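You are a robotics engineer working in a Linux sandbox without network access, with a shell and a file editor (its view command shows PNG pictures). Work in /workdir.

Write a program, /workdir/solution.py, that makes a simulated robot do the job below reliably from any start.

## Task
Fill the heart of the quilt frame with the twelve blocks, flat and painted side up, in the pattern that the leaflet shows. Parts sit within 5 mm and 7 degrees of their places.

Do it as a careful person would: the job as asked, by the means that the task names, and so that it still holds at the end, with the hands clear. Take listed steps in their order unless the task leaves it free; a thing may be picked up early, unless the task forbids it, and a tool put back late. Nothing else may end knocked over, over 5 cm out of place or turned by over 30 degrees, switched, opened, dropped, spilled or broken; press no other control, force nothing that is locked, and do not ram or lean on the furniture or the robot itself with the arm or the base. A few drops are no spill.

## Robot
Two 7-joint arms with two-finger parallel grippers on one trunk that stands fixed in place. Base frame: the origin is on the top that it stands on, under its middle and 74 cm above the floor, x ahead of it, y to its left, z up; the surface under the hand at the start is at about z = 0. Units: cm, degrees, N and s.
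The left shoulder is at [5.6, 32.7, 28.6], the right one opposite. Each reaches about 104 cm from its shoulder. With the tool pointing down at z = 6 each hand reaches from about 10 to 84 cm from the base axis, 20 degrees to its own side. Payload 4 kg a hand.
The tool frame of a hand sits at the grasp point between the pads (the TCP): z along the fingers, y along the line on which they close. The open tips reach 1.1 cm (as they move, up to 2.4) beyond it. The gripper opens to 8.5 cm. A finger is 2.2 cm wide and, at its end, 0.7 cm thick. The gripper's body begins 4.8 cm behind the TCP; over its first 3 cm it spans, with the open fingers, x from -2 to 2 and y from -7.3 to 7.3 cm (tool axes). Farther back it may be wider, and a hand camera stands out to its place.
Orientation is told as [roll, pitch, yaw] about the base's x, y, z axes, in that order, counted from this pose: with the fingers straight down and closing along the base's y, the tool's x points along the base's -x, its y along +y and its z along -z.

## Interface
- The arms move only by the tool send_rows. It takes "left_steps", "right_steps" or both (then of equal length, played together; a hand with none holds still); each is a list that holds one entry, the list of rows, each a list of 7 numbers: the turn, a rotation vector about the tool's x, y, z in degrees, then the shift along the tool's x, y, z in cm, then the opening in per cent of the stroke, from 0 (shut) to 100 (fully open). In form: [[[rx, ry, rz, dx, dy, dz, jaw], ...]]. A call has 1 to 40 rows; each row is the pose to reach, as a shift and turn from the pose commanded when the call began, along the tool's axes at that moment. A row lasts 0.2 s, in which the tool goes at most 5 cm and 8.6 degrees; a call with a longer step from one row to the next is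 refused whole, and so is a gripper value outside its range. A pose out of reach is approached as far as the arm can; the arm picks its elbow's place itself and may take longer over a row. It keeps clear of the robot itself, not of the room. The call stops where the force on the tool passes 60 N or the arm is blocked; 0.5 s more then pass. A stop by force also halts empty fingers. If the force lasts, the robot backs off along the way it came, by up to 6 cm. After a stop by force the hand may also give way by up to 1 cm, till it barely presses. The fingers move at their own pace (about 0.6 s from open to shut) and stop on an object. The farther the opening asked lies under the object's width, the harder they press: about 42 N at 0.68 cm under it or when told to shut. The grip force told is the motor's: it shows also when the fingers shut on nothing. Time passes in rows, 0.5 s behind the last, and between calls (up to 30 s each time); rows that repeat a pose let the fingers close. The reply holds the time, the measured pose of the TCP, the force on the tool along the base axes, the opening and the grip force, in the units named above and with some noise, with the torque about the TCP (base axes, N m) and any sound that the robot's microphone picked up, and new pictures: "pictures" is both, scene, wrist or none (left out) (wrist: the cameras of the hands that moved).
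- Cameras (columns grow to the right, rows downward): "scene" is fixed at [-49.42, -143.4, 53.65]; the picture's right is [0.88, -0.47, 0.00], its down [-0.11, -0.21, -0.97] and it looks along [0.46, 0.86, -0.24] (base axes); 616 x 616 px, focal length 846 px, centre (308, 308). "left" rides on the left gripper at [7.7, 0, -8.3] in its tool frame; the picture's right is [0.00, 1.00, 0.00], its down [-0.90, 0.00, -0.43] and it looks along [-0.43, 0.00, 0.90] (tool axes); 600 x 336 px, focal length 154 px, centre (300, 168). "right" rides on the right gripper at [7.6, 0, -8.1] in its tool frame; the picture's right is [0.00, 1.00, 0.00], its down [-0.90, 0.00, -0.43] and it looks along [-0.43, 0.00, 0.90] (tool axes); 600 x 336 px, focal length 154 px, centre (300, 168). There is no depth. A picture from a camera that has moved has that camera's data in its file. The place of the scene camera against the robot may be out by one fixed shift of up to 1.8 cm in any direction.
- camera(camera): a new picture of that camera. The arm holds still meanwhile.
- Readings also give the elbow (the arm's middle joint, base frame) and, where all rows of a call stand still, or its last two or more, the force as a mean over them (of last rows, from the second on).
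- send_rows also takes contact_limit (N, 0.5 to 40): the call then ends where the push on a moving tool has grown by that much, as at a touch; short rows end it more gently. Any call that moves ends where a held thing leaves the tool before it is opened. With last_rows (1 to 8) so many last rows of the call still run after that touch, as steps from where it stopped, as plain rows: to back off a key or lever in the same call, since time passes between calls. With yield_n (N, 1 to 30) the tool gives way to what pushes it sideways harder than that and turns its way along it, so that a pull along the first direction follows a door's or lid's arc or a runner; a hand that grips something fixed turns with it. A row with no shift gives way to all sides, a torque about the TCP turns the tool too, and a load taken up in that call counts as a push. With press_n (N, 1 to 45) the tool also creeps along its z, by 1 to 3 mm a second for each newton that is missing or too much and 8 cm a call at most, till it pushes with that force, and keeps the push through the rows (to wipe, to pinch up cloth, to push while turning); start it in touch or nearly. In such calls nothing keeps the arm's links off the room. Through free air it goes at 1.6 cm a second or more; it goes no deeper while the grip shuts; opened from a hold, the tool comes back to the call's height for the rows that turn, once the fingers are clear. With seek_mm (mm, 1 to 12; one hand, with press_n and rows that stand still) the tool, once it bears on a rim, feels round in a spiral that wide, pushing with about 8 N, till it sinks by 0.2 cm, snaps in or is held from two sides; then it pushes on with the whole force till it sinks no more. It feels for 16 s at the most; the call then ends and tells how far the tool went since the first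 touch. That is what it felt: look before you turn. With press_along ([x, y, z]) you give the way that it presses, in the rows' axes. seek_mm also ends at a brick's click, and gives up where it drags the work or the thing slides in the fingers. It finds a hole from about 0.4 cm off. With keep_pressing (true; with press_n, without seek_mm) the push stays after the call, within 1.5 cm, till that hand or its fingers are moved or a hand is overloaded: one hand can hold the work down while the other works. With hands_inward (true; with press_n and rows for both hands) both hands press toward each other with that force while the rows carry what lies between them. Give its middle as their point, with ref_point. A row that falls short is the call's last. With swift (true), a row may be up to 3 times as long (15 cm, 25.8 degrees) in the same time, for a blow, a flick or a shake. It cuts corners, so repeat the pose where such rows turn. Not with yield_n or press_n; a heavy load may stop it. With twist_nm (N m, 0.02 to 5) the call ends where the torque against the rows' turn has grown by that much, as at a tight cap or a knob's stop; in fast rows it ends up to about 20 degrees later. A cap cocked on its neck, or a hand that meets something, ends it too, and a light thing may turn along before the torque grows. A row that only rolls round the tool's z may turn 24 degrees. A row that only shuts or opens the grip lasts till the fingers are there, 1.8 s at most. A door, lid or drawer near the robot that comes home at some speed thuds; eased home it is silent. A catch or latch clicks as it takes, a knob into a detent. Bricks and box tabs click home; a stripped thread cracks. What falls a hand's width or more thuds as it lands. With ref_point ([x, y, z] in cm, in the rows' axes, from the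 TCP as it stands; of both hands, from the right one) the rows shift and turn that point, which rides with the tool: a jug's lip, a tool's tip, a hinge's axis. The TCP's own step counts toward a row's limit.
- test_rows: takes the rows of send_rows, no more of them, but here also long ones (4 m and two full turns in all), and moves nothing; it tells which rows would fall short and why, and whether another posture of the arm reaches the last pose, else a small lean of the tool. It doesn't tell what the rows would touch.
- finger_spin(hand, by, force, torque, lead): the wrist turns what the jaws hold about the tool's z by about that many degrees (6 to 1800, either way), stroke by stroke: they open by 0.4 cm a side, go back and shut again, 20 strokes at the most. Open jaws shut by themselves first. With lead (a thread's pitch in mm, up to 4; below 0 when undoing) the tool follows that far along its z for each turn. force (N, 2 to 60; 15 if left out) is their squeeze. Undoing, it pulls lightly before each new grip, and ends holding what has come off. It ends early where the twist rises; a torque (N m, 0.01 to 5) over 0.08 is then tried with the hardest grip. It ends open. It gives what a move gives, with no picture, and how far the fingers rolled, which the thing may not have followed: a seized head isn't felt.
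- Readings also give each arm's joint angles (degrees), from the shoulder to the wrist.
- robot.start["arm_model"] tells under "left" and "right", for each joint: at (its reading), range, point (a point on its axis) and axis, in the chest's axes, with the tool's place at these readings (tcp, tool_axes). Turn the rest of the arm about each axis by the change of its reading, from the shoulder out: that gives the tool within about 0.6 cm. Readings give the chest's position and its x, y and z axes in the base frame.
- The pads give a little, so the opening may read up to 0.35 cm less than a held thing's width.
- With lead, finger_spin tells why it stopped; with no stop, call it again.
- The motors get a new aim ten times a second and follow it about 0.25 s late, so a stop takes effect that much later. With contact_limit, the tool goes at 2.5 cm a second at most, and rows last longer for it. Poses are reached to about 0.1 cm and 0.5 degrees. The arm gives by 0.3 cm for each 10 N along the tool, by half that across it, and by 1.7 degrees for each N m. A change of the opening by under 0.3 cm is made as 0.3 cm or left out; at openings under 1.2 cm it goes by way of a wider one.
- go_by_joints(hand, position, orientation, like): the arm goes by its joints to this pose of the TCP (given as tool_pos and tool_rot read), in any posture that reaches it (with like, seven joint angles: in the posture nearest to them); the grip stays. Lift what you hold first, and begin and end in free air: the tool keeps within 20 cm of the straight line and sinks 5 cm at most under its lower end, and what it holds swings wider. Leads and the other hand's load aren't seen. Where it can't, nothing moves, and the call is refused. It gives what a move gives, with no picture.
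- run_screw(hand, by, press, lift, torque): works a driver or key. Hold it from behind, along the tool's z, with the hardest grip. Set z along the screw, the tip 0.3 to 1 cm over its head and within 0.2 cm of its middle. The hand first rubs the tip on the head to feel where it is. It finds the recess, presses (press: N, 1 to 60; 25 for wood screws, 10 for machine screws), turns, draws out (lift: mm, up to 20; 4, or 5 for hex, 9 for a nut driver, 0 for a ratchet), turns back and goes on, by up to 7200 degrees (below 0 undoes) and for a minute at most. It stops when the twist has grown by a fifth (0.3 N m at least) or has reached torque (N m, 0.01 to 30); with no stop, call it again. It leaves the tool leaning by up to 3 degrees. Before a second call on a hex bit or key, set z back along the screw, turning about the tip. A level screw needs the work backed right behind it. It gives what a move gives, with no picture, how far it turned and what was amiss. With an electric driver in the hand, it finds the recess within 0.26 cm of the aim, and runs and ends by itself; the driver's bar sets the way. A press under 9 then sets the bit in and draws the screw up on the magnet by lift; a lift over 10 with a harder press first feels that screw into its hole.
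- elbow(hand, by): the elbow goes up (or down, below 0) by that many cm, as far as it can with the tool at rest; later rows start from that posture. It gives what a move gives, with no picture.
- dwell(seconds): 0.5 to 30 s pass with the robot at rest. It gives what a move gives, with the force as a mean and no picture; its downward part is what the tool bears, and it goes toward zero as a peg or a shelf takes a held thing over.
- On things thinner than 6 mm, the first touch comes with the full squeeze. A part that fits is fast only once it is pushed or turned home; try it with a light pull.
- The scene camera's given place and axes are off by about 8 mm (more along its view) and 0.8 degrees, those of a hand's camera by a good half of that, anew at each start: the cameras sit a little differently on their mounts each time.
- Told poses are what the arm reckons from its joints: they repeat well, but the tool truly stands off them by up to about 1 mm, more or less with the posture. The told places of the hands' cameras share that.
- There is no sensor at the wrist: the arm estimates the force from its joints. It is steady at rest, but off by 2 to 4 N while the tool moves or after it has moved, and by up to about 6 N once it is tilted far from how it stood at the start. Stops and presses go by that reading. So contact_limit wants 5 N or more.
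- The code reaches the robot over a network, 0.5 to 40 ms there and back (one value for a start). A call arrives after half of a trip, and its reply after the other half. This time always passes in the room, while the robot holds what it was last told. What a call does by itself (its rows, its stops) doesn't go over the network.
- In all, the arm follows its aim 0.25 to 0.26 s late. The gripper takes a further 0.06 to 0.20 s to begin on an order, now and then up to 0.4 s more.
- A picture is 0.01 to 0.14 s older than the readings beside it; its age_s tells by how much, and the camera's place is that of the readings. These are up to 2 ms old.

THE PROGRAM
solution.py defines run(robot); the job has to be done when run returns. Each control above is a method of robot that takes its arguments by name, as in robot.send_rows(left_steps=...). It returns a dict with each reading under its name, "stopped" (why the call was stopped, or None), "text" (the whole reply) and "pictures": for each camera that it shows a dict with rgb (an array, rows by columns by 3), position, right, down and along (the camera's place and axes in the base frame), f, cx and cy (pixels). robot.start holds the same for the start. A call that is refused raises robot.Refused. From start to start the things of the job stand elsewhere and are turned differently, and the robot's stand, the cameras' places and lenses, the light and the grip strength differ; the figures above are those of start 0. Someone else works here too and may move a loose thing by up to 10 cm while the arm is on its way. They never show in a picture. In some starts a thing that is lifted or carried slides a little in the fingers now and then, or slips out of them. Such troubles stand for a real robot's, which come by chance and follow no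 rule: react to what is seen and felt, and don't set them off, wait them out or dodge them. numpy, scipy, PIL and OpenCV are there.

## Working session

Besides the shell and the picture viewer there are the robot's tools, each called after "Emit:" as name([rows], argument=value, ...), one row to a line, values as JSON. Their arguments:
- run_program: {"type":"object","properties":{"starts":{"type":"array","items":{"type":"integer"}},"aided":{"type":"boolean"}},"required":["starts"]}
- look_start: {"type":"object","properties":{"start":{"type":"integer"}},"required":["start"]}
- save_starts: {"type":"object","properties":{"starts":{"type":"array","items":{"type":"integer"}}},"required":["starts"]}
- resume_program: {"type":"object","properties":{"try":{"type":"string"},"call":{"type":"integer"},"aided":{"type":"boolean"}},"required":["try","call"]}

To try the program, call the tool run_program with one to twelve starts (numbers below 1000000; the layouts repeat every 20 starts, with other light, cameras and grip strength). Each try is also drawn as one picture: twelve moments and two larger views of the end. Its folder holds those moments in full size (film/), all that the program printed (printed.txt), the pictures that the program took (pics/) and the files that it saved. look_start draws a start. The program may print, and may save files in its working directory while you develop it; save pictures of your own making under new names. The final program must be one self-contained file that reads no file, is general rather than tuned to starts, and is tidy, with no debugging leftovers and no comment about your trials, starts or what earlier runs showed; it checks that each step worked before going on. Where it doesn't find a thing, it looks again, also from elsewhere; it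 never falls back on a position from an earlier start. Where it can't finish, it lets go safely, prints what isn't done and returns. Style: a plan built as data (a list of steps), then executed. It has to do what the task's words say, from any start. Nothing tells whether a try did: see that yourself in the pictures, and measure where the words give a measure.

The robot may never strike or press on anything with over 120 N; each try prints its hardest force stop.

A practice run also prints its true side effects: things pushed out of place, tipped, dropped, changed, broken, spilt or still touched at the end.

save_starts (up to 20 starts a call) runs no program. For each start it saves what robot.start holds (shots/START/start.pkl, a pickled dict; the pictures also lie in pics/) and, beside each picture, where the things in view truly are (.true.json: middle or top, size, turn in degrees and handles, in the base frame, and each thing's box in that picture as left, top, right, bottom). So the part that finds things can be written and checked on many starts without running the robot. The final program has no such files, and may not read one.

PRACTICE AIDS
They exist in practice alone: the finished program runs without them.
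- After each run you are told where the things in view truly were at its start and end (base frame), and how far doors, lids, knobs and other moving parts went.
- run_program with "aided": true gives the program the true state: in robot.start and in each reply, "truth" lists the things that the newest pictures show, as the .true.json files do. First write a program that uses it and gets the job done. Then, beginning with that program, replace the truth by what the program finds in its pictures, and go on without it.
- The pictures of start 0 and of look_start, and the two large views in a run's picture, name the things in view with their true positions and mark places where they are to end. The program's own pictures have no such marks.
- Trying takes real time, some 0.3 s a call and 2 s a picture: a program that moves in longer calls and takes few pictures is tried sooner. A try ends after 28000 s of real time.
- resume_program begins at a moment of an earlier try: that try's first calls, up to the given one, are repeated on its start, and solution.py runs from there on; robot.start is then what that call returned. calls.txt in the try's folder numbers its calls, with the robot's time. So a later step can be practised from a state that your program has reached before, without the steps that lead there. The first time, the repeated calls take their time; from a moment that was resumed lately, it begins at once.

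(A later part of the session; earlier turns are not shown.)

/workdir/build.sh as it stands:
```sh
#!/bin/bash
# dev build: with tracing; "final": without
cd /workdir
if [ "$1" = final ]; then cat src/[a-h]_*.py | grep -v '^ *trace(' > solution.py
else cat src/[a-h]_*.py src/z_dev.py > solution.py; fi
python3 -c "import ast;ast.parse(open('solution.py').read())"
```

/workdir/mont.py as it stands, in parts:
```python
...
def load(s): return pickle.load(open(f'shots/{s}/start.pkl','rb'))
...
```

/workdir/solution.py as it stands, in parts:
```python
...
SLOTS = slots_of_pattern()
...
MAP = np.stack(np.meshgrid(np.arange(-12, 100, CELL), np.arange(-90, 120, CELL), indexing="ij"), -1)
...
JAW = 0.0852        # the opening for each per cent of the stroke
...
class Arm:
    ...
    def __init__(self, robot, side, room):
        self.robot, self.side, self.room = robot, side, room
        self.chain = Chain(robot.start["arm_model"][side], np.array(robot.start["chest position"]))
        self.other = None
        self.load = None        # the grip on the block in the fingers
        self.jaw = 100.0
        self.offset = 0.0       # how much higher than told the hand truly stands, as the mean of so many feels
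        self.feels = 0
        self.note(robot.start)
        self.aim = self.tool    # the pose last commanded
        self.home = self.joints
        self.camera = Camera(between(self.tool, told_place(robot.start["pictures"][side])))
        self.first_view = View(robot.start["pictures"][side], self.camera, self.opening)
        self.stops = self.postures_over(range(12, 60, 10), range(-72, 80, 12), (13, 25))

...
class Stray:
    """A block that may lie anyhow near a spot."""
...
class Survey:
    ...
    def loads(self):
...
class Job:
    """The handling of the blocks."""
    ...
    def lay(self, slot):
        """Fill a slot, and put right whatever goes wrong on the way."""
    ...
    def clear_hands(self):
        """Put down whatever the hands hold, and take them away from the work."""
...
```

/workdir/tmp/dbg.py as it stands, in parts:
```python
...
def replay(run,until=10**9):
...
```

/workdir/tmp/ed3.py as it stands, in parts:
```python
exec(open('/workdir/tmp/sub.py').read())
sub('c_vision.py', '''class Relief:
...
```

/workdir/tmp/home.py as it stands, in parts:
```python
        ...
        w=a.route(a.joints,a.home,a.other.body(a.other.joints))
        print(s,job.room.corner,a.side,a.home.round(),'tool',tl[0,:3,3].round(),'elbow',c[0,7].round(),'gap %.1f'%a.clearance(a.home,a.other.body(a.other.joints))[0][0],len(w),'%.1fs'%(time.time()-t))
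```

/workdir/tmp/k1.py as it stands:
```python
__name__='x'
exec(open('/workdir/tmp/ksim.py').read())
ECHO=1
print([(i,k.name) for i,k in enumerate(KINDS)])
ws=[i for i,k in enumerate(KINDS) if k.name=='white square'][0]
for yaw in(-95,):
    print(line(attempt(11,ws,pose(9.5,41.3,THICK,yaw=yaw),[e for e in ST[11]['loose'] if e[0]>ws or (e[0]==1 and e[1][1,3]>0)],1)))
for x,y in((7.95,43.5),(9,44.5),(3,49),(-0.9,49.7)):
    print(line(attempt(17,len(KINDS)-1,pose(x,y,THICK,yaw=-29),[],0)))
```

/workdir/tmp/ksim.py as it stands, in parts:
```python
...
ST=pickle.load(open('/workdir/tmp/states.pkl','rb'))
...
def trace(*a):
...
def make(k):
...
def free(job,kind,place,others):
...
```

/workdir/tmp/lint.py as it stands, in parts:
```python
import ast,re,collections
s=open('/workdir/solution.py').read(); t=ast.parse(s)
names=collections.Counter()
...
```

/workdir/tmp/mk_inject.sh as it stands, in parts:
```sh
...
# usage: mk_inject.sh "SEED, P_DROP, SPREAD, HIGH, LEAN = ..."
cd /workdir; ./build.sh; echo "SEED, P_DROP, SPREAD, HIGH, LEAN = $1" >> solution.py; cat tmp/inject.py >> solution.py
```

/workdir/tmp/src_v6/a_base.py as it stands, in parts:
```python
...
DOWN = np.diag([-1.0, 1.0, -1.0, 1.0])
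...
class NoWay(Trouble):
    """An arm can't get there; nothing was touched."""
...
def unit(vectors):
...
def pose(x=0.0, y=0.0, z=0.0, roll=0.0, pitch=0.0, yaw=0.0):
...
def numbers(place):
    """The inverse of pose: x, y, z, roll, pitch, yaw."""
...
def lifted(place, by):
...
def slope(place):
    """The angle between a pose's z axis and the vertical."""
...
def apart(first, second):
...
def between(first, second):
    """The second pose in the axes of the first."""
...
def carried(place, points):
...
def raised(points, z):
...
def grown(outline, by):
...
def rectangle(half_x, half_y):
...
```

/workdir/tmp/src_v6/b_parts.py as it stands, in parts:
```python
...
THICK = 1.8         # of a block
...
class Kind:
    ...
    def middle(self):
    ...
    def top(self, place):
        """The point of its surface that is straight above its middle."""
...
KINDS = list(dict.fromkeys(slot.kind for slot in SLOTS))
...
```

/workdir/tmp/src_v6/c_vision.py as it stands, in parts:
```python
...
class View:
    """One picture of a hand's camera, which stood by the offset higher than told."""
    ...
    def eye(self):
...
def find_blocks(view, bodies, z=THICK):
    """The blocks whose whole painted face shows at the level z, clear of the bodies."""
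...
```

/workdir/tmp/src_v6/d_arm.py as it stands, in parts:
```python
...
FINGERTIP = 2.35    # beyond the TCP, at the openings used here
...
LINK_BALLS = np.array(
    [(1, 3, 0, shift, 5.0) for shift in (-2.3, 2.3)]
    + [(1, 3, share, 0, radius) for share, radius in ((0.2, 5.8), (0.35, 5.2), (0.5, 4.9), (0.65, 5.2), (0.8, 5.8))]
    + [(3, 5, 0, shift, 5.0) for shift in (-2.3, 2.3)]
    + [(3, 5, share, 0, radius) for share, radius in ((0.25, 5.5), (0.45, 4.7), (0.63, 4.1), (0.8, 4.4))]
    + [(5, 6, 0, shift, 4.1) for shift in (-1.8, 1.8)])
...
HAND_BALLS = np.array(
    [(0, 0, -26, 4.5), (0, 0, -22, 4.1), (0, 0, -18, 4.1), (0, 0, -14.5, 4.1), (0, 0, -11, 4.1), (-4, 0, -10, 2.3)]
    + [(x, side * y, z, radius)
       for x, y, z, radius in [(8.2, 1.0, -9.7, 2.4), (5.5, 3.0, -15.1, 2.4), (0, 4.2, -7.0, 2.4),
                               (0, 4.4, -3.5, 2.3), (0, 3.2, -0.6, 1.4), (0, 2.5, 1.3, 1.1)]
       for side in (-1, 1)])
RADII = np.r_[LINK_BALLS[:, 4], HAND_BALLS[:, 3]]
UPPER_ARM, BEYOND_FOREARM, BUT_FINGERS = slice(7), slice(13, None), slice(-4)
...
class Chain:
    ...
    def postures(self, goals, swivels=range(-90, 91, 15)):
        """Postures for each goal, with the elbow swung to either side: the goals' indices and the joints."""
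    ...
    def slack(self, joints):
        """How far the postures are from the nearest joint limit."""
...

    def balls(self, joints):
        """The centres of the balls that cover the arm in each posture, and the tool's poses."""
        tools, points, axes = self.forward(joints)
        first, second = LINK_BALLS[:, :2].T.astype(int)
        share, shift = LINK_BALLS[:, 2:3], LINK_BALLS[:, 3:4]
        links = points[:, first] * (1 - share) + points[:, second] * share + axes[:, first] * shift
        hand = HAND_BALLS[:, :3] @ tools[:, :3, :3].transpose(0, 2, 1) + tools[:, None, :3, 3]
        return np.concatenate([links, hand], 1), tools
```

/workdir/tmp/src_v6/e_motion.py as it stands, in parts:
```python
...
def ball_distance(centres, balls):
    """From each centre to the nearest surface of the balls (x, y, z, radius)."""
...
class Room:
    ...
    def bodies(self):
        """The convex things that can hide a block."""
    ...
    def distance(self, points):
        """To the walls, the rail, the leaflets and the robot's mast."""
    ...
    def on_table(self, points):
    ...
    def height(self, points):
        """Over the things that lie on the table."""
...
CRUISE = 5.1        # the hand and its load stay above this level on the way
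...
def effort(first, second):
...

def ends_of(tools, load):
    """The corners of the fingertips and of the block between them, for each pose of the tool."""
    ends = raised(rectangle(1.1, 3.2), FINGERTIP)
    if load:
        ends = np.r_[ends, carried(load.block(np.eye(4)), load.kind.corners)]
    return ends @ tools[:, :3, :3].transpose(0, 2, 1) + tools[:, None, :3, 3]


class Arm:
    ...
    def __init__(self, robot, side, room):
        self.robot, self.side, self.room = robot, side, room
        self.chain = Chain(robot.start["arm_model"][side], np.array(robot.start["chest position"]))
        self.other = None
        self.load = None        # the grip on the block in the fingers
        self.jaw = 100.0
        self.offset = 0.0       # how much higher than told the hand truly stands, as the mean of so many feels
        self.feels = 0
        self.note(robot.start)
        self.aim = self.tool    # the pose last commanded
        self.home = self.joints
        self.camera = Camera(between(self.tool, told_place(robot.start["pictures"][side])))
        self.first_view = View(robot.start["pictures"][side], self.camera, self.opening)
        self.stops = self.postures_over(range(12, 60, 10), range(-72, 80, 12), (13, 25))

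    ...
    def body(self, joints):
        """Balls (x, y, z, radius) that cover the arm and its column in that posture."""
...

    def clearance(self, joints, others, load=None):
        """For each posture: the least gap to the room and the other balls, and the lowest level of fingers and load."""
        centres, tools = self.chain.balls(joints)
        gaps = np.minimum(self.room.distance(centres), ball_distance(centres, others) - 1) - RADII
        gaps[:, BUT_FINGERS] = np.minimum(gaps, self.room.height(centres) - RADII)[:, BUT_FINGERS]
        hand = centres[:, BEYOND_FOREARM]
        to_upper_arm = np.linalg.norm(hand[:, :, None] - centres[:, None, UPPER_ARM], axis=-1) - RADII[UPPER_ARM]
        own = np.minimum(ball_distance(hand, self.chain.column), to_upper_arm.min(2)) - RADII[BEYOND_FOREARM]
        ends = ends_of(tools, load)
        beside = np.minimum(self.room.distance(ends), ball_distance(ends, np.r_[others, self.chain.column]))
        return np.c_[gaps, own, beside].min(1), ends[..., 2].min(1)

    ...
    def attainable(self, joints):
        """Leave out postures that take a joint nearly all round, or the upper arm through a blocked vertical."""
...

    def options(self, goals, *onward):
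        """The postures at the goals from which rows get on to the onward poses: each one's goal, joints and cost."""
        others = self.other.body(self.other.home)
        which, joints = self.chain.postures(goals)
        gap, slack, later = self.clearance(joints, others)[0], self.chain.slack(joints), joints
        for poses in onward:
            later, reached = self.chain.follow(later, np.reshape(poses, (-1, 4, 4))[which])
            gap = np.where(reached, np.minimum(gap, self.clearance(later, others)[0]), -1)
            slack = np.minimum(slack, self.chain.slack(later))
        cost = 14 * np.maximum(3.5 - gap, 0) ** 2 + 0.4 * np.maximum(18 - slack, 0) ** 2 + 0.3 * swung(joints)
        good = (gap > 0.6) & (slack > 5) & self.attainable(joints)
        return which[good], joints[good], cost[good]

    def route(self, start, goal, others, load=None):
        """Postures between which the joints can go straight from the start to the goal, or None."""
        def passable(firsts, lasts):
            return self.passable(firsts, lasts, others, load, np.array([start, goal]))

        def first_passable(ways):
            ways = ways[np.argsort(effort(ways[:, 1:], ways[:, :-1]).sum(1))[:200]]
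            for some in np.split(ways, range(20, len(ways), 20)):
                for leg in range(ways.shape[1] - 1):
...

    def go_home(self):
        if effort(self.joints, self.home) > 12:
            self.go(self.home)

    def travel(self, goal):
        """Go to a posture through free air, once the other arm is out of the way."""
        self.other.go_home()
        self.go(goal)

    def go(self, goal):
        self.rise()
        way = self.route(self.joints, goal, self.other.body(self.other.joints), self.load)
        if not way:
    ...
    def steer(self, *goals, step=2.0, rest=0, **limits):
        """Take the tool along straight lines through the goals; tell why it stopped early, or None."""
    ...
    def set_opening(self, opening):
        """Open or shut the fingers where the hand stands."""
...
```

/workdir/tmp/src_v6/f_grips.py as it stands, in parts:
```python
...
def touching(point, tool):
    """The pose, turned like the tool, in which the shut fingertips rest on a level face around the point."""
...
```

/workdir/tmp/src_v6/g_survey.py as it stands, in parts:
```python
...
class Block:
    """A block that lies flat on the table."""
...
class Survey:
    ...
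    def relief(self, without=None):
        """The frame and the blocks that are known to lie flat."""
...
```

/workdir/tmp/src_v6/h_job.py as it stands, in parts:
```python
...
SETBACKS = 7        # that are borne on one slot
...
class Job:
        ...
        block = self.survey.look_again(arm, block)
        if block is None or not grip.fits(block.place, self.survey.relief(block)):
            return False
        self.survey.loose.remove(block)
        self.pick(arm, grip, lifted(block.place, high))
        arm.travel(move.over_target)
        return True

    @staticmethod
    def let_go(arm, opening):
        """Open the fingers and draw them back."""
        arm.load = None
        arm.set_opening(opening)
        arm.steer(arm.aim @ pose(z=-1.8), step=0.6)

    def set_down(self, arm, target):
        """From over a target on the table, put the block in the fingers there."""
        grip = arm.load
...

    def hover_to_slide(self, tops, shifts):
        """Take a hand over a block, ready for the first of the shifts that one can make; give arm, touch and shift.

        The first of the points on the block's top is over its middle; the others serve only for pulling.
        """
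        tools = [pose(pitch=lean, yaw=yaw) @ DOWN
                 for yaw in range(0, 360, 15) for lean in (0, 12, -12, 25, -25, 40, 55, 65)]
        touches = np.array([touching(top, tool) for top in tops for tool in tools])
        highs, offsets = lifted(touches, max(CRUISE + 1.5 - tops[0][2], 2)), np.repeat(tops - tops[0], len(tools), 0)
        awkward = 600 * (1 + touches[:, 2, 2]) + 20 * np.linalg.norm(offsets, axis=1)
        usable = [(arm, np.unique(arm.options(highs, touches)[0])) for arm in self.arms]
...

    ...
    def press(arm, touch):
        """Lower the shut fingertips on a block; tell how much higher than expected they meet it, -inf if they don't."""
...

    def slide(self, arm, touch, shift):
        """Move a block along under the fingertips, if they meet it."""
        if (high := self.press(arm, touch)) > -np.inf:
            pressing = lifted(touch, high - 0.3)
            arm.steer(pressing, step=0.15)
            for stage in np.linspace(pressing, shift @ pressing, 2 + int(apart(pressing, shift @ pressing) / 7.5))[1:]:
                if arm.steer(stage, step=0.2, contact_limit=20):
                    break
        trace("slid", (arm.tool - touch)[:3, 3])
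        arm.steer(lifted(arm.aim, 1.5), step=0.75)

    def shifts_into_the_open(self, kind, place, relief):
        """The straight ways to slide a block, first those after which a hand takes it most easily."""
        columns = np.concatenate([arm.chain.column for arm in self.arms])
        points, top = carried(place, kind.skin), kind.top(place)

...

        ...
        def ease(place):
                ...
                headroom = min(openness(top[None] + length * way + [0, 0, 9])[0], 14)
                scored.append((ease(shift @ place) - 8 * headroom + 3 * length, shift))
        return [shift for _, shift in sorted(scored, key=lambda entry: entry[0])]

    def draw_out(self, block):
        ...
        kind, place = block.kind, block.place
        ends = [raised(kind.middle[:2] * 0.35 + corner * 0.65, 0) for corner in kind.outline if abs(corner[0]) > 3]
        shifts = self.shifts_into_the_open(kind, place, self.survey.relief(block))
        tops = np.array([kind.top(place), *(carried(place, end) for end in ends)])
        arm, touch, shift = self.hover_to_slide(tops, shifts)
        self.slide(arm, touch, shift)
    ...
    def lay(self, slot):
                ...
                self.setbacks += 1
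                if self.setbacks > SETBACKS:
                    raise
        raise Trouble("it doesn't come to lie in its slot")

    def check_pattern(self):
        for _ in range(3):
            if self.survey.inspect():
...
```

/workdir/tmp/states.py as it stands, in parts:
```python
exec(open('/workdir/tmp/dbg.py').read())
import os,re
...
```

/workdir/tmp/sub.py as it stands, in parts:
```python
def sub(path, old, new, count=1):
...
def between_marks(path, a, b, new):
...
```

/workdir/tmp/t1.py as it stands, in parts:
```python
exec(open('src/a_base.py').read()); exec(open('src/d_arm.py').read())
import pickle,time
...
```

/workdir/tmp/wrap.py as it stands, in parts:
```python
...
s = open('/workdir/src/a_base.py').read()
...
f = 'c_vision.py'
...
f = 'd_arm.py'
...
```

```bash
cd /workdir && export OMP_NUM_THREADS=1 OPENBLAS_NUM_THREADS=1; cat > tmp/k2.py <<'E'
__name__='x'
exec(open('/workdir/tmp/ksim.py').read())
def show(k):
    job,r=make(k); left,right=job.arms; wall=job.room.corner[1]
    tools=[pose(pitch=lean,yaw=yaw)@DOWN for yaw in range(0,360,15) for lean in (0,12,-12,25,-25,40,55,65)]
    more=[pose(yaw=yaw)@pose(pitch=lean)@pose(yaw=spin)@DOWN for yaw in range(0,360,15) for lean in (30,45,60,72) for spin in (-90,-45,0,45,90)]
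    out=['layout %d wall %.1f'%(k,wall)]
    for y in np.arange(wall-2.5,20,-2.5):
        row=['','','','']
        for x in np.arange(-8,22,2.):
            p=np.array([x,y,1.8])
            if ball_distance(p[None],left.chain.column)[0]<1.5 or not job.room.on_table(p):
                row=[a+'#' for a in row]; continue
            for i,(arm,bare) in enumerate(((left,0),(right,0),(right,1))):
                c='.'
                for ts,ch in((tools,'o'),(more,'+')):
                    t=np.array([touching(p,tool) for tool in ts])
                    if bare: left.body=lambda j:left.chain.column
                    w,j,cost=arm.options(lifted(t,4.8),t)
                    if bare: del left.body
                    if len(w): c=ch; break
                row[i]+=c
        out.append('%5.1f '%y+'   '.join(row))
    return '\n'.join(out)
import multiprocessing as mp
for k in map(int,sys.argv[1:]): print(show(k),flush=True)
E
(timeout 550 python3 -B tmp/k2.py 11 10 > tmp/o1.txt &  timeout 550 python3 -B tmp/k2.py 17 > tmp/o2.txt; wait); echo "x=-8..20; left | right | right w/o left arm"; cat tmp/o1.txt tmp/o2.txt
```

```text
x=-8..20; left | right | right w/o left arm
layout 11 wall 49.8
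 47.3 ###............   ###..........oo   ###..........oo   ###
 44.8 ###.......ooooo   ###........oooo   ###o......ooooo   ###
 42.3 ###......oooooo   ###+.......oooo   ###+.......oooo   ###
 39.8 ###.......ooooo   ###........oooo   ###........oooo   ###
 37.3 ###..#####ooooo   ###..#####.oooo   ###..#####.oooo   ########
 34.8 ###.#######oooo   ###.#######.ooo   ###.#######.ooo   ##########
 32.3 ###.#######oooo   ###.#######oooo   ###.#######oooo   ##########
 29.8 ###..#####ooooo   ###..#####.oooo   ###..#####.oooo   ########
 27.3 ###oo.###oooooo   ###o..###.ooooo   ###o..###.ooooo   ######
 24.8 ###oooooooooooo   ###oooooooooooo   ###oooooooooooo   ###
 22.3 ###oooooooooooo   ###oooooooooooo   ###oooooooooooo   ###
layout 10 wall 54.6
 52.1 ...............   oo...........oo   oo...........oo   
 49.6 .........oooooo   ooooooooooooooo   ooooooooooooooo   
 47.1 ......ooooooooo   oooo+....oooooo   oooooo...oooooo   
 44.6 .......oooooooo   oooo++....ooooo   oooo++...+ooooo   
 42.1 ........ooooooo   oo++.......oooo   ooo+.......oooo   
 39.6 .......#..ooooo   o++....#...oooo   oo+....#...oooo   #
 37.1 .....#####ooooo   oo...#####..ooo   oo...#####..ooo   #####
 34.6 ....#######oooo   oo..#######.ooo   oo..#######.ooo   #######
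 32.1 .o..#######oooo   oo..#######oooo   oo..#######oooo   #######
 29.6 ooo..#####ooooo   ooo..#####.oooo   ooo..#####.oooo   #####
 27.1 ooooo.###oooooo   oooo..###.ooooo   oooo..###.ooooo   ###
 24.6 ooooooooooooooo   ooooooooooooooo   ooooooooooooooo   
 22.1 ooooooooooooooo   ooooooooooooooo   ooooooooooooooo   
layout 17 wall 64.6
 62.1 ...............   o.............o   o............oo   
 59.6 .......oooooooo   ooooo.ooooooooo   ooooo.ooooooooo   
 57.1 .o..ooooooooooo   ooooooooooooooo   ooooooooooooooo   
 54.6 .oooooooooooooo   ooooooooooooooo   ooooooooooooooo   
 52.1 ooooooooooooooo   ooooooooooooooo   ooooooooooooooo   
 49.6 ooooooooooooooo   ooooooo.ooooooo   ooooooooooooooo   
 47.1 ..ooooooooooooo   oooo+o...oooooo   oooooo...oooooo   
 44.6 ooooooooooooooo   oooo++...+ooooo   oooo++...+ooooo   
 42.1 o+++++ooooooooo   ooo+.......oooo   ooo+.......oooo   
 39.6 .o.....#.oooooo   oo+....#...oooo   oo+....#...oooo   #
 37.1 .....#####ooooo   oo...#####.oooo   oo...#####.oooo   #####
 34.6 ....#######oooo   oo..#######oooo   oo..#######oooo   #######
 32.1 .o..#######oooo   oo..#######oooo   oo..#######oooo   #######
 29.6 ooo..#####ooooo   ooo..#####.oooo   ooo..#####.oooo   #####
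 27.1 ooooo.###oooooo   oooo..###.ooooo   oooo..###.ooooo   ###
 24.6 ooooooooooooooo   ooooooooooooooo   ooooooooooooooo   
 22.1 ooooooooooooooo   ooooooooooooooo   ooooooooooooooo   
```

```bash
cd /workdir && export OMP_NUM_THREADS=1 OPENBLAS_NUM_THREADS=1; cat > tmp/k3.py <<'E'
__name__='x'
exec(open('/workdir/tmp/ksim.py').read())
job,r=make(11); left,right=job.arms; kind=KINDS[2]; place=pose(9.5,41.3,THICK,yaw=-95)
job.survey.loose=[b for b in job.survey.loose if KINDS.index(b.kind)>2 or (b.kind is KINDS[1] and b.place[1,3]>0)]
sh=job.shifts_into_the_open(kind,place,job.survey.relief()); print(len(sh),[s[:2,3].round().tolist() for s in sh[:12]])
P=[(lean,yaw) for yaw in range(0,360,15) for lean in (0,12,-12,25,-25,40,55,65)]
t=np.array([touching(kind.top(place),pose(pitch=l,yaw=y)@DOWN) for l,y in P])
for arm in job.arms:
    w,j=arm.chain.postures(t); others=arm.other.body(arm.other.home)
    g=arm.clearance(j,others)[0]; ok=arm.attainable(j)
    print(arm.side,len(w))
    for i in np.argsort(-g)[:10]:
        c,tl=arm.chain.balls(j[i]); c=c[0]
        parts={'room':(job.room.distance(c)-RADII),'other':ball_distance(c,others)-1-RADII,'h':(job.room.height(c)-RADII)[:-4],'col':(ball_distance(c,arm.chain.column)-RADII)[13:]}
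        print(P[w[i]],j[i].round(),'gap %.1f'%g[i],'slack %.0f'%arm.chain.slack(j[i]),ok[i],{k:(int(v.argmin()),round(float(v.min()),1)) for k,v in parts.items()})
print(left.chain.low,left.chain.high,left.chain.hand)
E
python3 -B tmp/k3.py
```

```text
51 [[14.0, -4.0], [12.0, -7.0], [14.0, 0.0], [10.0, -10.0], [8.0, 0.0], [8.0, -2.0], [7.0, -4.0], [4.0, 0.0], [4.0, -1.0], [6.0, -6.0], [4.0, 1.0], [3.0, -2.0]]
left 978
(55, 0) [ 32.  86.  72. 133. -41.  72. -97.] gap 0.7 slack 12 False {'room': (28, 1.6), 'other': (6, 43.6), 'h': (28, 1.2), 'col': (16, 0.8)}
(55, 0) [  10.   60.   35.  132.  -13.   49. -142.] gap 0.7 slack 13 False {'room': (28, 1.6), 'other': (0, 51.7), 'h': (28, 1.2), 'col': (16, 0.8)}
(55, 0) [-156.  -76. -117.  130.  -33.   62. -109.] gap 0.7 slack 15 True {'room': (28, 1.6), 'other': (6, 46.4), 'h': (27, 1.2), 'col': (16, 0.8)}
(55, 0) [  20.   67.   49.  132.  -26.   54. -124.] gap 0.7 slack 13 False {'room': (28, 1.6), 'other': (3, 50.7), 'h': (27, 1.2), 'col': (16, 0.8)}
(55, 0) [ 35.  97.  82. 133. -45.  82. -86.] gap 0.7 slack 12 False {'room': (28, 1.6), 'other': (6, 42.1), 'h': (27, 1.2), 'col': (16, 0.8)}
(55, 0) [  27.   76.   61.  132.  -35.   62. -109.] gap 0.7 slack 13 False {'room': (28, 1.6), 'other': (6, 46.8), 'h': (27, 1.2), 'col': (16, 0.8)}
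(55, 0) [-152.  -86. -107.  130.  -40.   72.  -96.] gap 0.7 slack 15 True {'room': (28, 1.6), 'other': (6, 43.3), 'h': (28, 1.2), 'col': (16, 0.8)}
(55, 0) [-163.  -68. -130.  130.  -24.   55. -123.] gap 0.7 slack 12 True {'room': (28, 1.6), 'other': (3, 49.9), 'h': (27, 1.2), 'col': (16, 0.8)}
(55, 0) [-149.  -97.  -97.  129.  -45.   82.  -86.] gap 0.7 slack 16 True {'room': (28, 1.6), 'other': (6, 41.9), 'h': (28, 1.2), 'col': (16, 0.8)}
(40, 0) [-164.  -58. -122.  142.  -34.   42. -107.] gap 0.2 slack 3 True {'room': (28, 1.6), 'other': (3, 50.3), 'h': (27, 2.1), 'col': (14, 0.2)}
right 1703
(40, 345) [ 71.  84.  -0.  16. -40.  85.  99.] gap -2.2 slack 14 True {'room': (28, 2.5), 'other': (27, -2.2), 'h': (27, 2.1), 'col': (12, 61.7)}
(40, 345) [ 73.  83.  15.  16. -55.  87. 101.] gap -2.2 slack 14 True {'room': (28, 2.5), 'other': (27, -2.2), 'h': (27, 2.1), 'col': (12, 61.7)}
(40, 345) [ 69.  84. -15.  16. -25.  84.  97.] gap -2.2 slack 14 True {'room': (28, 2.5), 'other': (27, -2.2), 'h': (27, 2.1), 'col': (12, 61.7)}
(40, 345) [ 75.  84.  30.  17. -70.  89. 102.] gap -2.2 slack 15 True {'room': (28, 2.5), 'other': (27, -2.2), 'h': (27, 2.1), 'col': (12, 61.7)}
(40, 345) [ 68.  85. -30.  15. -10.  83.  95.] gap -2.2 slack 13 True {'room': (28, 2.5), 'other': (27, -2.2), 'h': (27, 2.1), 'col': (12, 61.7)}
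(40, 345) [ 67.  87. -45.  15.   5.  83.  93.] gap -2.2 slack 13 True {'room': (28, 2.5), 'other': (27, -2.2), 'h': (27, 2.1), 'col': (12, 61.7)}
(40, 345) [ 77.  84.  45.  17. -85.  92. 102.] gap -2.2 slack 15 True {'room': (28, 2.5), 'other': (27, -2.2), 'h': (27, 2.1), 'col': (12, 61.7)}
(40, 345) [ 66.  88. -60.  15.  20.  83.  90.] gap -2.2 slack 13 True {'room': (28, 2.5), 'other': (27, -2.2), 'h': (27, 2.1), 'col': (12, 61.7)}
(40, 345) [ 78.  86.  60.  18. -99.  94. 102.] gap -2.2 slack 16 True {'room': (28, 2.5), 'other': (27, -2.2), 'h': (27, 2.1), 'col': (12, 61.7)}
(40, 345) [-103.  -89.  -90.   15. -129.   99.  100.] gap -2.2 slack 13 True {'room': (28, 2.5), 'other': (27, -2.2), 'h': (27, 2.1), 'col': (12, 61.7)}
[-175. -126. -175.    2. -175. -117. -175.] [175. 126. 175. 145. 175. 117. 175.] 30.95013076871784
```

```bash
cd /workdir && export OMP_NUM_THREADS=1 OPENBLAS_NUM_THREADS=1; cat > tmp/f97.py <<'E'
exec(open('/workdir/tmp/dbg.py').read())
import json,os
d='/workdir/runs/031_start97/pics/'
job,r=replay((32,97),16)
names=sorted(f[:-4] for f in os.listdir(d) if f.endswith('.png') and 'scene' not in f)
for n in names:
    j=json.load(open(d+n+'.json')); j['rgb']=cv2.imread(d+n+'.png')[:,:,::-1]
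    arm=job.arms['right' in n]; v=View(j,arm.camera,0.)
    s=[numbers(pose(*s.shape.middle[:2])@np.eye(4))[:0].tolist()+carried(s.place,s.shape.middle)[:2].round(1).tolist()+[round(numbers(s.place)[5])] for s in find_blocks(v,job.room.bodies()) if 'slim' in s.shape.name and s.place[1,3]>30]
    if s: print(n,s)
E
python3 -B tmp/f97.py; grep -h "slide \|slid \|stray .* None" runs/0{28,29,30,32}_*/trace.txt | cut -c1-150 | head -70
```

```text
024_left [[7.9, 43.4, 165]]
081_left [[8.0, 43.5, 164]]
180_right [[8.1, 43.4, 164]]
187_right [[8.1, 43.5, -16]]
273_left [[8.1, 43.5, 164]]
279_left [[8.0, 43.5, 164]]
301_left [[8.0, 43.5, 164]]
308_left [[7.9, 43.5, 164]]
368_left [[8.8, 44.0, -30]]
372_left [[8.8, 44.1, -30]]
386_right [[1.9, 46.3, 152]]
399_left [[-0.4, 48.5, -28]]
407_left [[-0.4, 48.5, -28]]
427_left [[-1.1, 49.6, -28]]
434_left [[-1.1, 49.6, -28]]
453_left [[-1.3, 50.8, 152]]
473_left [[-1.2, 49.8, -28]]
476_left [[-1.2, 49.8, -28]]
[92] slide left [ 1.84 49.84  1.81] [ 3.91 -2.07 -0.  ] [12.12 -7.    0.  ] lean 55 [-163.  -61. -124.  139.   -9.   39. -118.]
[97] slid [11.91 -7.03 -0.07]
[108] stray pink long wedge [14.01 43.01] None
[339] slide right [ 0.84 22.71  1.79] [0. 0. 0.] [-5.66 -5.66  0.  ] lean 12 [ 89.  46. -21.  84.  33.  53.  86.]
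[344] slid [-5.66 -5.41  0.03]
[350] stray red short wedge [-5.61 17.55] None
[116] stray white square [20.03 36.57] None
[147] slide left [15.14 43.56  1.8 ] [0. 0. 0.] [  7.   -12.12   0.  ] lean 40 [-150.  -42. -131.  138.   -2.   41. -129.]
[152] slid [  6.77 -12.08  -0.01]
[161] stray white square [22.14 31.43] None
[319] stray red short wedge [ 38.51 -24.4 ] None
[351] slide left [32.98 45.13  1.83] [0. 0. 0.] [  7.   -12.12   0.  ] lean 25 [-144.  -36. -126.  131.   -7.   28.   94.]
[356] slid [  6.99 -11.99  -0.02]
[362] stray pink slim slant [39.98 33.01] None
[172] stray red square [20.88 17.97] None
[394] slide left [42.29  6.84  4.39] [0. 0. 0.] [-0.32 -0.06  0.  ] lean 0 [-131.  -36. -155.  103.  -21.   45.  -74.]
[398] slid [-0.05 -0.03  0.02]
[179] stray red square [42.85 -3.55] None
[348] slide left [56.27 34.34  1.82] [0. 0. 0.] [-13.52  -3.62   0.  ] lean 12 [-157.  -53. -120.   93.  -60.   72.  -50.]
[353] slid [-13.32  -3.59  -0.03]
[359] stray pink slim slant [42.75 30.72] None
[189] slide right [36.86  3.65  4.37] [0. 0. 0.] [-1.19 -0.52  0.  ] lean 0 [ 50.  37.  -0.  97.   0.  45. -50.]
[193] slid [-0.98 -0.43  0.02]
[72] slide left [ 1.54 49.68  1.81] [ 3.9  -2.08 -0.  ] [12.12 -7.    0.  ] lean 55 [-156.  -70. -111.  140.  -25.   44.  -97.]
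[77] slid [12.   -6.89 -0.03]
[88] stray pink long wedge [13.71 42.86] None
[324] slide right [ 0.89 22.72  1.79] [0. 0. 0.] [-5.66 -5.66  0.  ] lean 12 [ 89.  46. -21.  84.  33.  53.  86.]
[329] slid [-5.58 -5.39  0.01]
[335] stray red short wedge [-5.56 17.57] None
[195] stray red square [33.08 32.59] None
[113] stray pink long wedge [59.98  3.15] None
[273] stray teal wide slant [39.81 34.33] None
[320] stray teal wide slant [51.32 71.75] None
[318] slide right [17.56 32.87  1.8 ] [0. 0. 0.] [ 7.73 -2.07  0.  ] lean 25 [ 69.  57.  -0.  59. -28.  63. -86.]
[323] slid [ 7.58 -1.96 -0.01]
[335] stray pink slim slant [25.28 30.8 ] None
[80] stray red square [ 28.65 -17.86] None
[30] stray pink long wedge [ 41.96 -20.34] None
[255] slide left [55.88 46.75  1.79] [0. 0. 0.] [ 2.07 -7.73  0.  ] lean 25 [-159.  -48. -139.   93.   -6.   43.  103.]
[260] slid [ 2.01 -7.45 -0.03]
[266] stray red short wedge [57.01 38.93] None
[232] slide left [17.39 42.36  1.8 ] [ 3.25 -0.95  0.  ] [12.12 -7.    0.  ] lean 25 [-153.  -35. -123.  135.  -16.   44.   58.]
[237] slid [12.03 -6.87  0.03]
[243] stray teal wide slant [29.52 35.36] None
[230] stray teal wide slant [33.68 67.6 ] None
[106] slide left [33.15 14.49  4.35] [0. 0. 0.] [-0.5   0.22  0.  ] lean 0 [  59.   26.   33.  127.  -26.   34. -157.]
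[110] slid [-0.24  0.03  0.04]
[165] stray red square [25.52 22.49] None
[55] slide left [34.77 59.22  1.81] [0. 0. 0.] [ 0. -8.  0.] lean 25 [-23.  29.   0. 124.  49.  33.  55.]
[57] slid [-0.01 -0.04 -0.8 ]
[63] stray pink long wedge [34.86 51.07] None
[317] slide left [ 7.94 43.46  1.81] [ 2.36  0.1  -0.  ] [12.12  7.    0.  ] lean 40 [   1.   41.   48.  137.  -11.   49. -136.]
[322] slid [12.07  7.03 -0.3 ]
[331] stray pink slim slant [20.06 50.46] None
[332] slide left [ 9.23 43.84  1.81] [0. 0. 0.] [13.52  3.62  0.  ] lean 40 [ -16.   35.   26.  138.    4.   46. -156.]
[337] slid [13.56  3.57 -0.3 ]
[344] stray pink slim slant [22.76 47.47] None
[288] slide right [ 62.29 -22.96   1.8 ] [0. 0. 0.] [-2.07 -7.73  0.  ] lean 25 [ -3.  48.   0.  79. -30.  58. -69.]
[293] slid [-2.   -7.49 -0.01]
[299] stray red short wedge [ 59.44 -30.15] None
[84] stray pink long wedge [ 36.37 -13.38] None
[279] slide left [ 2.22 24.38  1.78] [0. 0. 0.] [-4.   -6.93  0.  ] lean 40 [ 57.  36. -26. 138.   0.  46. 157.]
[284] slid [-3.9  -6.53  0.01]
[294] stray red short wedge [-2.58 17.96] None
[381] slide right [35.93 18.22  4.37] [0. 0. 0.] [-0.3   0.11  0.  ] lean 0 [60. 50. -0. 70.  0. 60. 75.]
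[385] slid [-0.05  0.1   0.06]
[426] slide right [28.34 13.77  4.37] [0. 0. 0.] [ 0.34 -0.19  0.  ] lean 0 [64. 41. -0. 89.  0. 50. 71.]
[430] slid [ 0.42 -0.    0.02]
[509] stray pink slim slant [ 40.43 -17.63] None
[529] stray pink slim slant [37.97 -9.26] None
```

```bash
cd /workdir && cat tmp/sub.py && cat > tmp/ed4.py <<'E'
exec(open('/workdir/tmp/sub.py').read())
import os; os.chdir('/workdir')
D,M,H='src/d_arm.py','src/e_motion.py','src/h_job.py'
def rep(f,a,b):
    s=open(f).read(); assert s.count(a)==1,(f,a,s.count(a)); open(f,'w').write(s.replace(a,b))
rep(D,'''RADII = np.r_[LINK_BALLS''','''SHUTTING = np.outer([0] * 12 + [-2, 2, -2.4, 2.4, -2.3, 2.3], [0, 1, 0])        # how far they come in as the fingers shut
RADII = np.r_[LINK_BALLS''')
rep(D,'def balls(self, joints):','def balls(self, joints, shut=False):')
rep(D,'hand = HAND_BALLS[:, :3] @ tools','hand = (HAND_BALLS[:, :3] - shut * SHUTTING) @ tools')
rep(M,'def ends_of(tools, load):','def ends_of(tools, load, shut=False):')
rep(M,'rectangle(1.1, 3.2), FINGERTIP','rectangle(1.1, 0.8 if shut else 3.2), FINGERTIP')
rep(M,'def clearance(self, joints, others, load=None):','def clearance(self, joints, others, load=None, shut=False):')
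rep(M,'centres, tools = self.chain.balls(joints)\n','centres, tools = self.chain.balls(joints, shut)\n')
rep(M,'ends = ends_of(tools, load)\n','ends = ends_of(tools, load, shut)\n')
rep(M,'def options(self, goals, *onward):','def options(self, goals, *onward, shut=False):')
rep(M,'self.clearance(later, others)[0]), -1)','self.clearance(later, others, shut=shut)[0]), -1)')
rep(M,'''        self.home = self.joints
''','''        self.home = self.joints
        self.trail = []         # the postures from which it has set out
''')
rep(M,'''    def go_home(self):
        if effort(self.joints, self.home) > 12:
            self.go(self.home)
''','''    def go_home(self):
        """Go to the home posture; if no way there is found, first back to where it has come from."""
        while effort(self.joints, self.home) > 12:
            try:
                return self.go(self.home)
            except NoWay:
                if not self.trail:
                    raise
                trace("back", self.side, self.trail[-1].round())
                with suppress(NoWay):
                    self.go(self.trail.pop())
''')
rep(M,'''        self.other.go_home()
        self.go(goal)
''','''        self.other.go_home()
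        start = self.joints
        self.go(goal)
        self.trail = [*self.trail[-5:], start]
''')
E
python3 tmp/ed4.py; sed -n '/# -------- sliding/,/# -------- laying/p' src/h_job.py | grep -n "trace"; grep -n "HAND_BALLS = " -A7 src/d_arm.py
```

```text
def sub(path, old, new, count=1):
    path='/workdir/src/'+path; s=open(path).read(); assert s.count(old)==count, (path, old, s.count(old)); open(path,'w').write(s.replace(old,new))
def between_marks(path, a, b, new):
    path='/workdir/src/'+path; s=open(path).read(); i=s.index(a); j=s.index(b,i); open(path,'w').write(s[:i]+new+s[j:])
26:                    trace("slide", arm.side, tops[0], offsets[which], (moved - touches)[which, :3, 3], "lean %.0f" % slope(touches[which] @ DOWN), joints.round())
36:        trace("press %.2f" % (arm.tool[2, 3] - touch[2, 3]))
47:        trace("slid", (arm.tool - touch)[:3, 3])
16:HAND_BALLS = np.array(
17-    [(0, 0, -26, 4.5), (0, 0, -22, 4.1), (0, 0, -18, 4.1), (0, 0, -14.5, 4.1), (0, 0, -11, 4.1), (-4, 0, -10, 2.3)]
18-    + [(x, side * y, z, radius)
19-       for x, y, z, radius in [(8.2, 1.0, -9.7, 2.4), (5.5, 3.0, -15.1, 2.4), (0, 4.2, -7.0, 2.4),
20-                               (0, 4.4, -3.5, 2.3), (0, 3.2, -0.6, 1.4), (0, 2.5, 1.3, 1.1)]
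21-       for side in (-1, 1)])
22-SHUTTING = np.outer([0] * 12 + [-2, 2, -2.4, 2.4, -2.3, 2.3], [0, 1, 0])        # how far they come in as the fingers shut
23-RADII = np.r_[LINK_BALLS[:, 4], HAND_BALLS[:, 3]]
```

```bash
cd /workdir && cat > tmp/ed5.py <<'E'
exec(open('/workdir/tmp/sub.py').read())
sub('d_arm.py','''SHUTTING = np.outer([0] * 12 + [-2, 2, -2.4, 2.4, -2.3, 2.3], [0, 1, 0])        # how far they come in as the fingers shut
''','''SHUTTING = np.outer([0] * 12 + [-2, 2, -2.4, 2.4, -2.3, 2.3], [0, 1, 0])    # how far they come in as the fingers shut
''')
between_marks('h_job.py','    def hover_to_slide','    @staticmethod\n    def press','''    def prepare_slide(self, tops, shifts):
        """Take a hand over the end of the first of a block's shifts that one can make; give arm, touch and shift.

        The first of the points on the block's top is over its middle; the others serve only for pulling.
        """
        tools = [pose(pitch=lean, yaw=yaw) @ DOWN
                 for yaw in range(0, 360, 15) for lean in (0, 12, -12, 25, -25, 40, 55, 62)]
        touches = np.array([touching(top, tool) for top in tops for tool in tools])
        hover, offsets = pose(z=max(CRUISE + 1.5 - tops[0][2], 2)), np.repeat(tops - tops[0], len(tools), 0)
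        awkward = 600 * (1 + touches[:, 2, 2]) + 30 * np.linalg.norm(offsets, axis=1)
        usable = [(arm, arm.touchable(touches)) for arm in self.arms]
        for shift in shifts:
            moved, choices = shift @ touches, []
            halfway = (touches + moved) / 2
            way = np.array([hover @ moved, hover @ halfway, hover @ touches, touches, halfway, moved])
            pulling = (offsets * unit((moved - touches)[:, :3, 3])).sum(1) >= 0.7 * np.linalg.norm(offsets, axis=1)
            for arm, some in usable:
                some = some[pulling[some]]
                which, joints, costs = arm.options(*way[:, some], shut=True)
                costs = costs + 0.3 * effort(joints, arm.joints) + awkward[some[which]]
                choices += zip(costs, itertools.repeat(arm), joints, some[which])
            for _, arm, joints, which in sorted(choices, key=lambda choice: choice[0])[:30:6]:
                with suppress(NoWay):
                    arm.set_opening(0)
                    arm.travel(joints)
                    trace("slide", arm.side, tops[0], offsets[which], (moved - touches)[which, :3, 3], "lean %.0f" % slope(touches[which] @ DOWN), joints.round())
                    return arm, touches[which], shift
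        raise NoWay("no hand gets at the block")

''')
between_marks('h_job.py','    def slide','    def shifts_into','''    def slide(self, arm, touch, shift):
        """From over the end of a block's shift, reach for it, move it along under the fingertips and lift them."""
        entry = arm.aim
        stopped = arm.steer(between(shift, entry), step=0.5, contact_limit=10)
        if not stopped and (high := self.press(arm, touch)) > -np.inf:
            pressing = lifted(touch, high - 0.3)
            arm.steer(pressing, step=0.15)
            for stage in np.linspace(pressing, shift @ pressing, 2 + int(apart(pressing, shift @ pressing) / 7.5))[1:]:
                if arm.steer(stage, step=0.2, contact_limit=20):
                    break
        trace("slid", (arm.tool - touch)[:3, 3])
        arm.steer(lifted(arm.aim, 1.5), entry, step=0.75)

''')
sub('h_job.py','''                scored.append((ease(shift @ place) - 8 * headroom + 3 * length, shift))
''','''                behind = max(columns[0, 0] + 12 - top[0] - length * way[0], 0)
                scored.append((ease(shift @ place) - 8 * headroom + 100 * behind + 3 * length, shift))
''')
sub('h_job.py','''"""The straight ways to slide a block, first those after which a hand takes it most easily."""''','''"""The straight ways to slide a block, first those after which it lies handiest, in front of the arms."""''')
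sub('h_job.py','''        ends = [raised(kind.middle[:2] * 0.35 + corner * 0.65, 0) for corner in kind.outline if abs(corner[0]) > 3]
''','')
sub('h_job.py','''        tops = np.array([kind.top(place), *(carried(place, end) for end in ends)])
''','''        tops = np.array([kind.top(place), *carried(place, raised(grown(kind.outline, -0.75), 0))])
''')
sub('h_job.py','hover_to_slide','prepare_slide',3)
sub('e_motion.py','''    def route(self''','''    def touchable(self, goals):
        """Which of the goals the hand can stand at with its fingers shut."""
        which, joints = self.chain.postures(goals)
        return np.unique(which[self.clearance(joints, self.other.body(self.other.home), shut=True)[0] > 0.6])

    def route(self''')
sub('e_motion.py','''        """The postures at the goals from which rows get on to the onward poses: each one's goal, joints and cost."""
''','''        """The postures at the goals from which rows get on to the onward poses: each one's goal, joints and cost.

        Shut fingers need less room in the onward poses.
        """
''')
sub('h_job.py','''                if self.setbacks > SETBACKS:
                    raise
''','''                if self.setbacks > SETBACKS:
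                    raise
                for arm in self.arms if isinstance(trouble, NoWay) else ():
                    with suppress(Trouble):
                        arm.go_home()
''')
E
python3 tmp/ed5.py; export OMP_NUM_THREADS=1 OPENBLAS_NUM_THREADS=1; timeout 400 python3 -u -B tmp/k1.py | cut -c1-220
```

```text
[(0, 'pink long wedge'), (1, 'red square'), (2, 'white square'), (3, 'teal wide slant'), (4, 'teal wide slant'), (5, 'red short wedge'), (6, 'red short wedge'), (7, 'pink slim slant'), (8, 'pink slim slant')]
slide left [ 9.5 41.3  1.8] [0. 0. 0.] [13.5 -3.6  0. ] lean 55 [-150.  -71. -114.  107.  -27.   90. -123.]
fetch white square left lean 20 cost 174 [-149.  -32. -119.  136.  -23.   47. -127.] [-111.  -35. -154.  110.    9.   39. -100.]
1 L11 white square [  9.5  41.3 -95. ] -> [21.7 38. ]: ok slides 1 picks 1 setb 0 worst 0.4 short 0 cpu 3
slide left [ 8.  43.5  1.8] [0. 0. 0.] [13.5 -3.6  0. ] lean 40 [  -5.   44.   45.  123.  -27.   70. -154.]
slide left [12.  42.4  1.8] [0. 0. 0.] [12.1 -7.   0. ] lean 40 [   3.   44.   45.  123.  -32.   72. -158.]
fetch pink slim slant right lean 10 cost 69 [ 74.  69.  -0.  27. -10.  81.  78.] [57. 55. -0. 60. -8. 58. 46.]
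0 L17 pink slim slant [  8.   43.5 -29. ] -> [20.5 37.5]: ok slides 2 picks 1 setb 0 worst 1.7 short 0 cpu 7
slide left [ 9.  44.5  1.8] [0. 0. 0.] [12.1 -7.   0. ] lean 40 [  -7.   38.   24.  124.  -15.   63. -166.]
slide left [12.6 42.4  1.8] [0. 0. 0.] [12.1 -7.   0. ] lean 40 [   4.   44.   45.  122.  -32.   73. -159.]
fetch pink slim slant right lean 10 cost 65 [ 74.  70.  -0.  26. -10.  82.  79.] [57. 55. -0. 60. -8. 58. 46.]
0 L17 pink slim slant [  9.   44.5 -29. ] -> [21.1 37.5]: ok slides 2 picks 1 setb 0 worst 1.7 short 0 cpu 8
slide left [ 3.  49.   1.8] [ 0.9 -0.1  0. ] [14.  0.  0.] lean 40 [  -4.   45.   44.  120.  -10.   62. -139.]
slide left [ 7.2 49.   1.8] [ 0.9 -0.1  0. ] [12.1  7.   0. ] lean 40 [  -5.   47.   43.  113.   -3.   60. -132.]
fetch pink slim slant left lean 30 cost 367 [-161.  -56.  -96.  137.  -40.   42.  -59.] [-149.  -43. -134.  111.   -6.   54. -119.]
set down pink slim slant [ 36.   42.    1.7  -0.    0.  -45. ]
fetch pink slim slant left lean 0 cost 70 [-150.  -43. -105.  127.  -54.   54.  -57.] [-131.  -35. -124.  122.  -42.   45.  -66.]
0 L17 pink slim slant [  3.  49. -29.] -> [36. 42.]: ok slides 2 picks 2 setb 0 worst 1.7 short 0 cpu 34
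slide left [-0.9 49.7  1.8] [ 1.2 -1.1  0. ] [14.  0.  0.] lean 40 [ -14.   44.   45.  123.  -13.   61. -141.]
slide left [ 3.3 49.7  1.8] [0. 0. 0.] [14.  0.  0.] lean 40 [  -5.   45.   44.  120.   -9.   61. -138.]
fetch pink slim slant left lean 42 cost 562 [-163.  -42. -131.  139.    8.   35. -129.] [-142.  -38. -154.  129.   44.   37. -145.]
set down pink slim slant [ 36.   42.    1.7  -0.    0.  -90. ]
fetch pink slim slant left lean 0 cost 73 [-17.  22.  -0. 128.  -0.  30. -73.] [  13.   25.   -0.  123.   -0.   32. -112.]
0 L17 pink slim slant [ -0.9  49.7 -29. ] -> [36. 42.]: ok slides 2 picks 2 setb 0 worst 0.6 short 0 cpu 77
```

```bash
cd /workdir && export OMP_NUM_THREADS=1 OPENBLAS_NUM_THREADS=1; cat > tmp/k4.py <<'E'
__name__='x'
exec(open('/workdir/tmp/ksim.py').read())
# all displaced places, unbiased; keep those where the middle of the block can hardly be touched
rng=np.random.default_rng(5); total=0; hard=[]; noteasy=0
tools=[pose(pitch=lean,yaw=yaw)@DOWN for yaw in range(0,360,30) for lean in (0,20)]
for k in range(20):
    job,r=make(k); L=ST[k]['loose']
    for _ in range(400):
        i=rng.integers(len(L)); ki,p=L[i]; kind=KINDS[ki]
        a=rng.uniform(0,2*np.pi); d=rng.uniform(4,10); x,y,*_,yaw=numbers(p)
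        place=pose(x+d*np.cos(a),y+d*np.sin(a),THICK,yaw=yaw+rng.uniform(-30,30))
        others=[e for e in L if e[0]>ki]
        if not free(job,kind,place,[Block(KINDS[j],q) for j,q in others]): continue
        total+=1; top=kind.top(place)
        cols=np.concatenate([a.chain.column for a in job.arms])
        if min(job.room.distance(top[None]+[0,0,5])[0],ball_distance(top[None],cols)[0])>10 and top[0]>12: continue
        t=np.array([touching(top,tool) for tool in tools])
        if not any(len(a.options(t)[0]) for a in job.arms): hard.append((k,ki,place,others,len(hard)))
print(total,len(hard),np.bincount([h[0] for h in hard],minlength=20))
order=rng.permutation(len(hard)); pickle.dump([hard[i] for i in order],open('/workdir/tmp/hard.pkl','wb'))
E
time python3 -B tmp/k4.py; (CASES=hard.pkl nohup python3 -u -B tmp/ksim.py new 0 160 > tmp/o1.txt 2>&1 &)
```

```text
6034 616 [47 18 28 39 25 14 20 15 20 31 58 33 39 29 22 25 59 44 24 26]
real	1m11.002s
user	1m7.197s
sys	0m3.645s
```

```bash
sleep 560; cat /workdir/tmp/o1.txt
```

```text
596 L19 red short wedge [ -3.5  33.2 -26.9] -> [-3.5 33.2]: no hand gets at the block slides 0 picks 0 setb 8 worst 8.5 short 0 cpu 140
277 L10 pink slim slant [ -1.5  41.7 116.8] -> [-1.5 41.7]: no hand gets at the block slides 0 picks 0 setb 8 worst 9.0 short 0 cpu 28
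```

```bash
cd /workdir && export OMP_NUM_THREADS=1 OPENBLAS_NUM_THREADS=1; cat > tmp/mk_resume.py <<'E'
# usage: mk_resume.py RUN START TAILFILE ; state of that run after its stocktaking is built in
import os,sys,base64,zlib,subprocess,pickle
run,start=int(sys.argv[1]),int(sys.argv[2]); f=f'/workdir/tmp/state_{run}_{start}.txt'
if not os.path.exists(f):
    exec(open('/workdir/tmp/dbg.py').read())
    def stop(s,slot): raise End
    Job.lay=stop; job,r=replay((int(sys.argv[1]),int(sys.argv[2])))
    st=dict(model=r.start['arm_model'],corner=job.room.corner.tolist(),leaflets=[l.tolist() for l in job.room.leaflets],frame=job.room.frame.tolist(),
      arms=[(a.home.tolist(),a.camera.error.tolist(),a.camera.green.tolist()) for a in job.arms],loose=[(KINDS.index(b.kind),b.place.tolist()) for b in job.survey.loose],clear=np.packbits(job.survey.clear).tobytes())
    open(f,'w').write(base64.b64encode(zlib.compress(pickle.dumps(st))).decode())
subprocess.run('./build.sh',cwd='/workdir',shell=True)
open('/workdir/solution.py','a').write('''
import base64, zlib
ST = pickle.loads(zlib.decompress(base64.b64decode("%s")))
def restored(robot):
    a, b = robot.camera(camera="left"), robot.camera(camera="right")
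    robot.start = {**robot.start, **b, "arm_model": ST["model"], "pictures": {**a["pictures"], **b["pictures"]}}
    job = Job(robot); room = job.room
    room.corner, room.leaflets, room.frame, room.doubt = np.array(ST["corner"]), list(np.array(ST["leaflets"])), np.array(ST["frame"]), 0.2
    for arm, (home, error, green) in zip(job.arms, ST["arms"]):
        arm.home, arm.camera.error, arm.camera.green, arm.camera.calibrated = np.array(home), np.array(error), np.array(green, np.float32), True
        arm.jaw = float(np.clip(arm.opening / JAW, 0, 100))
    job.survey.loose = [Block(KINDS[i], np.array(p)) for i, p in ST["loose"]]
    job.survey.clear = np.unpackbits(np.frombuffer(ST["clear"], np.uint8))[:MAP[..., 0].size].reshape(MAP.shape[:2]) > 0
    return job
''' % open(f).read()+open(sys.argv[3]).read())
E
cat > tmp/t91.py <<'E'
def _run(robot):
    job = restored(robot); sv = job.survey
    sv.laid = {s: s.place for s in SLOTS[:4]}
    sv.loose = [b for b in sv.loose if KINDS.index(b.kind) > 2 or (b.kind is KINDS[1] and b.place[1, 3] > 0)]
    sv.strays = [Stray(KINDS[2], np.array([16.9, 39.9]))]
    job.lay(SLOTS[4]); job.clear_hands()
E
python3 -B tmp/mk_resume.py 32 91 tmp/t91.py; cat tmp/o1.txt
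```

```text
596 L19 red short wedge [ -3.5  33.2 -26.9] -> [-3.5 33.2]: no hand gets at the block slides 0 picks 0 setb 8 worst 8.5 short 0 cpu 140
277 L10 pink slim slant [ -1.5  41.7 116.8] -> [-1.5 41.7]: no hand gets at the block slides 0 picks 0 setb 8 worst 9.0 short 0 cpu 28
```

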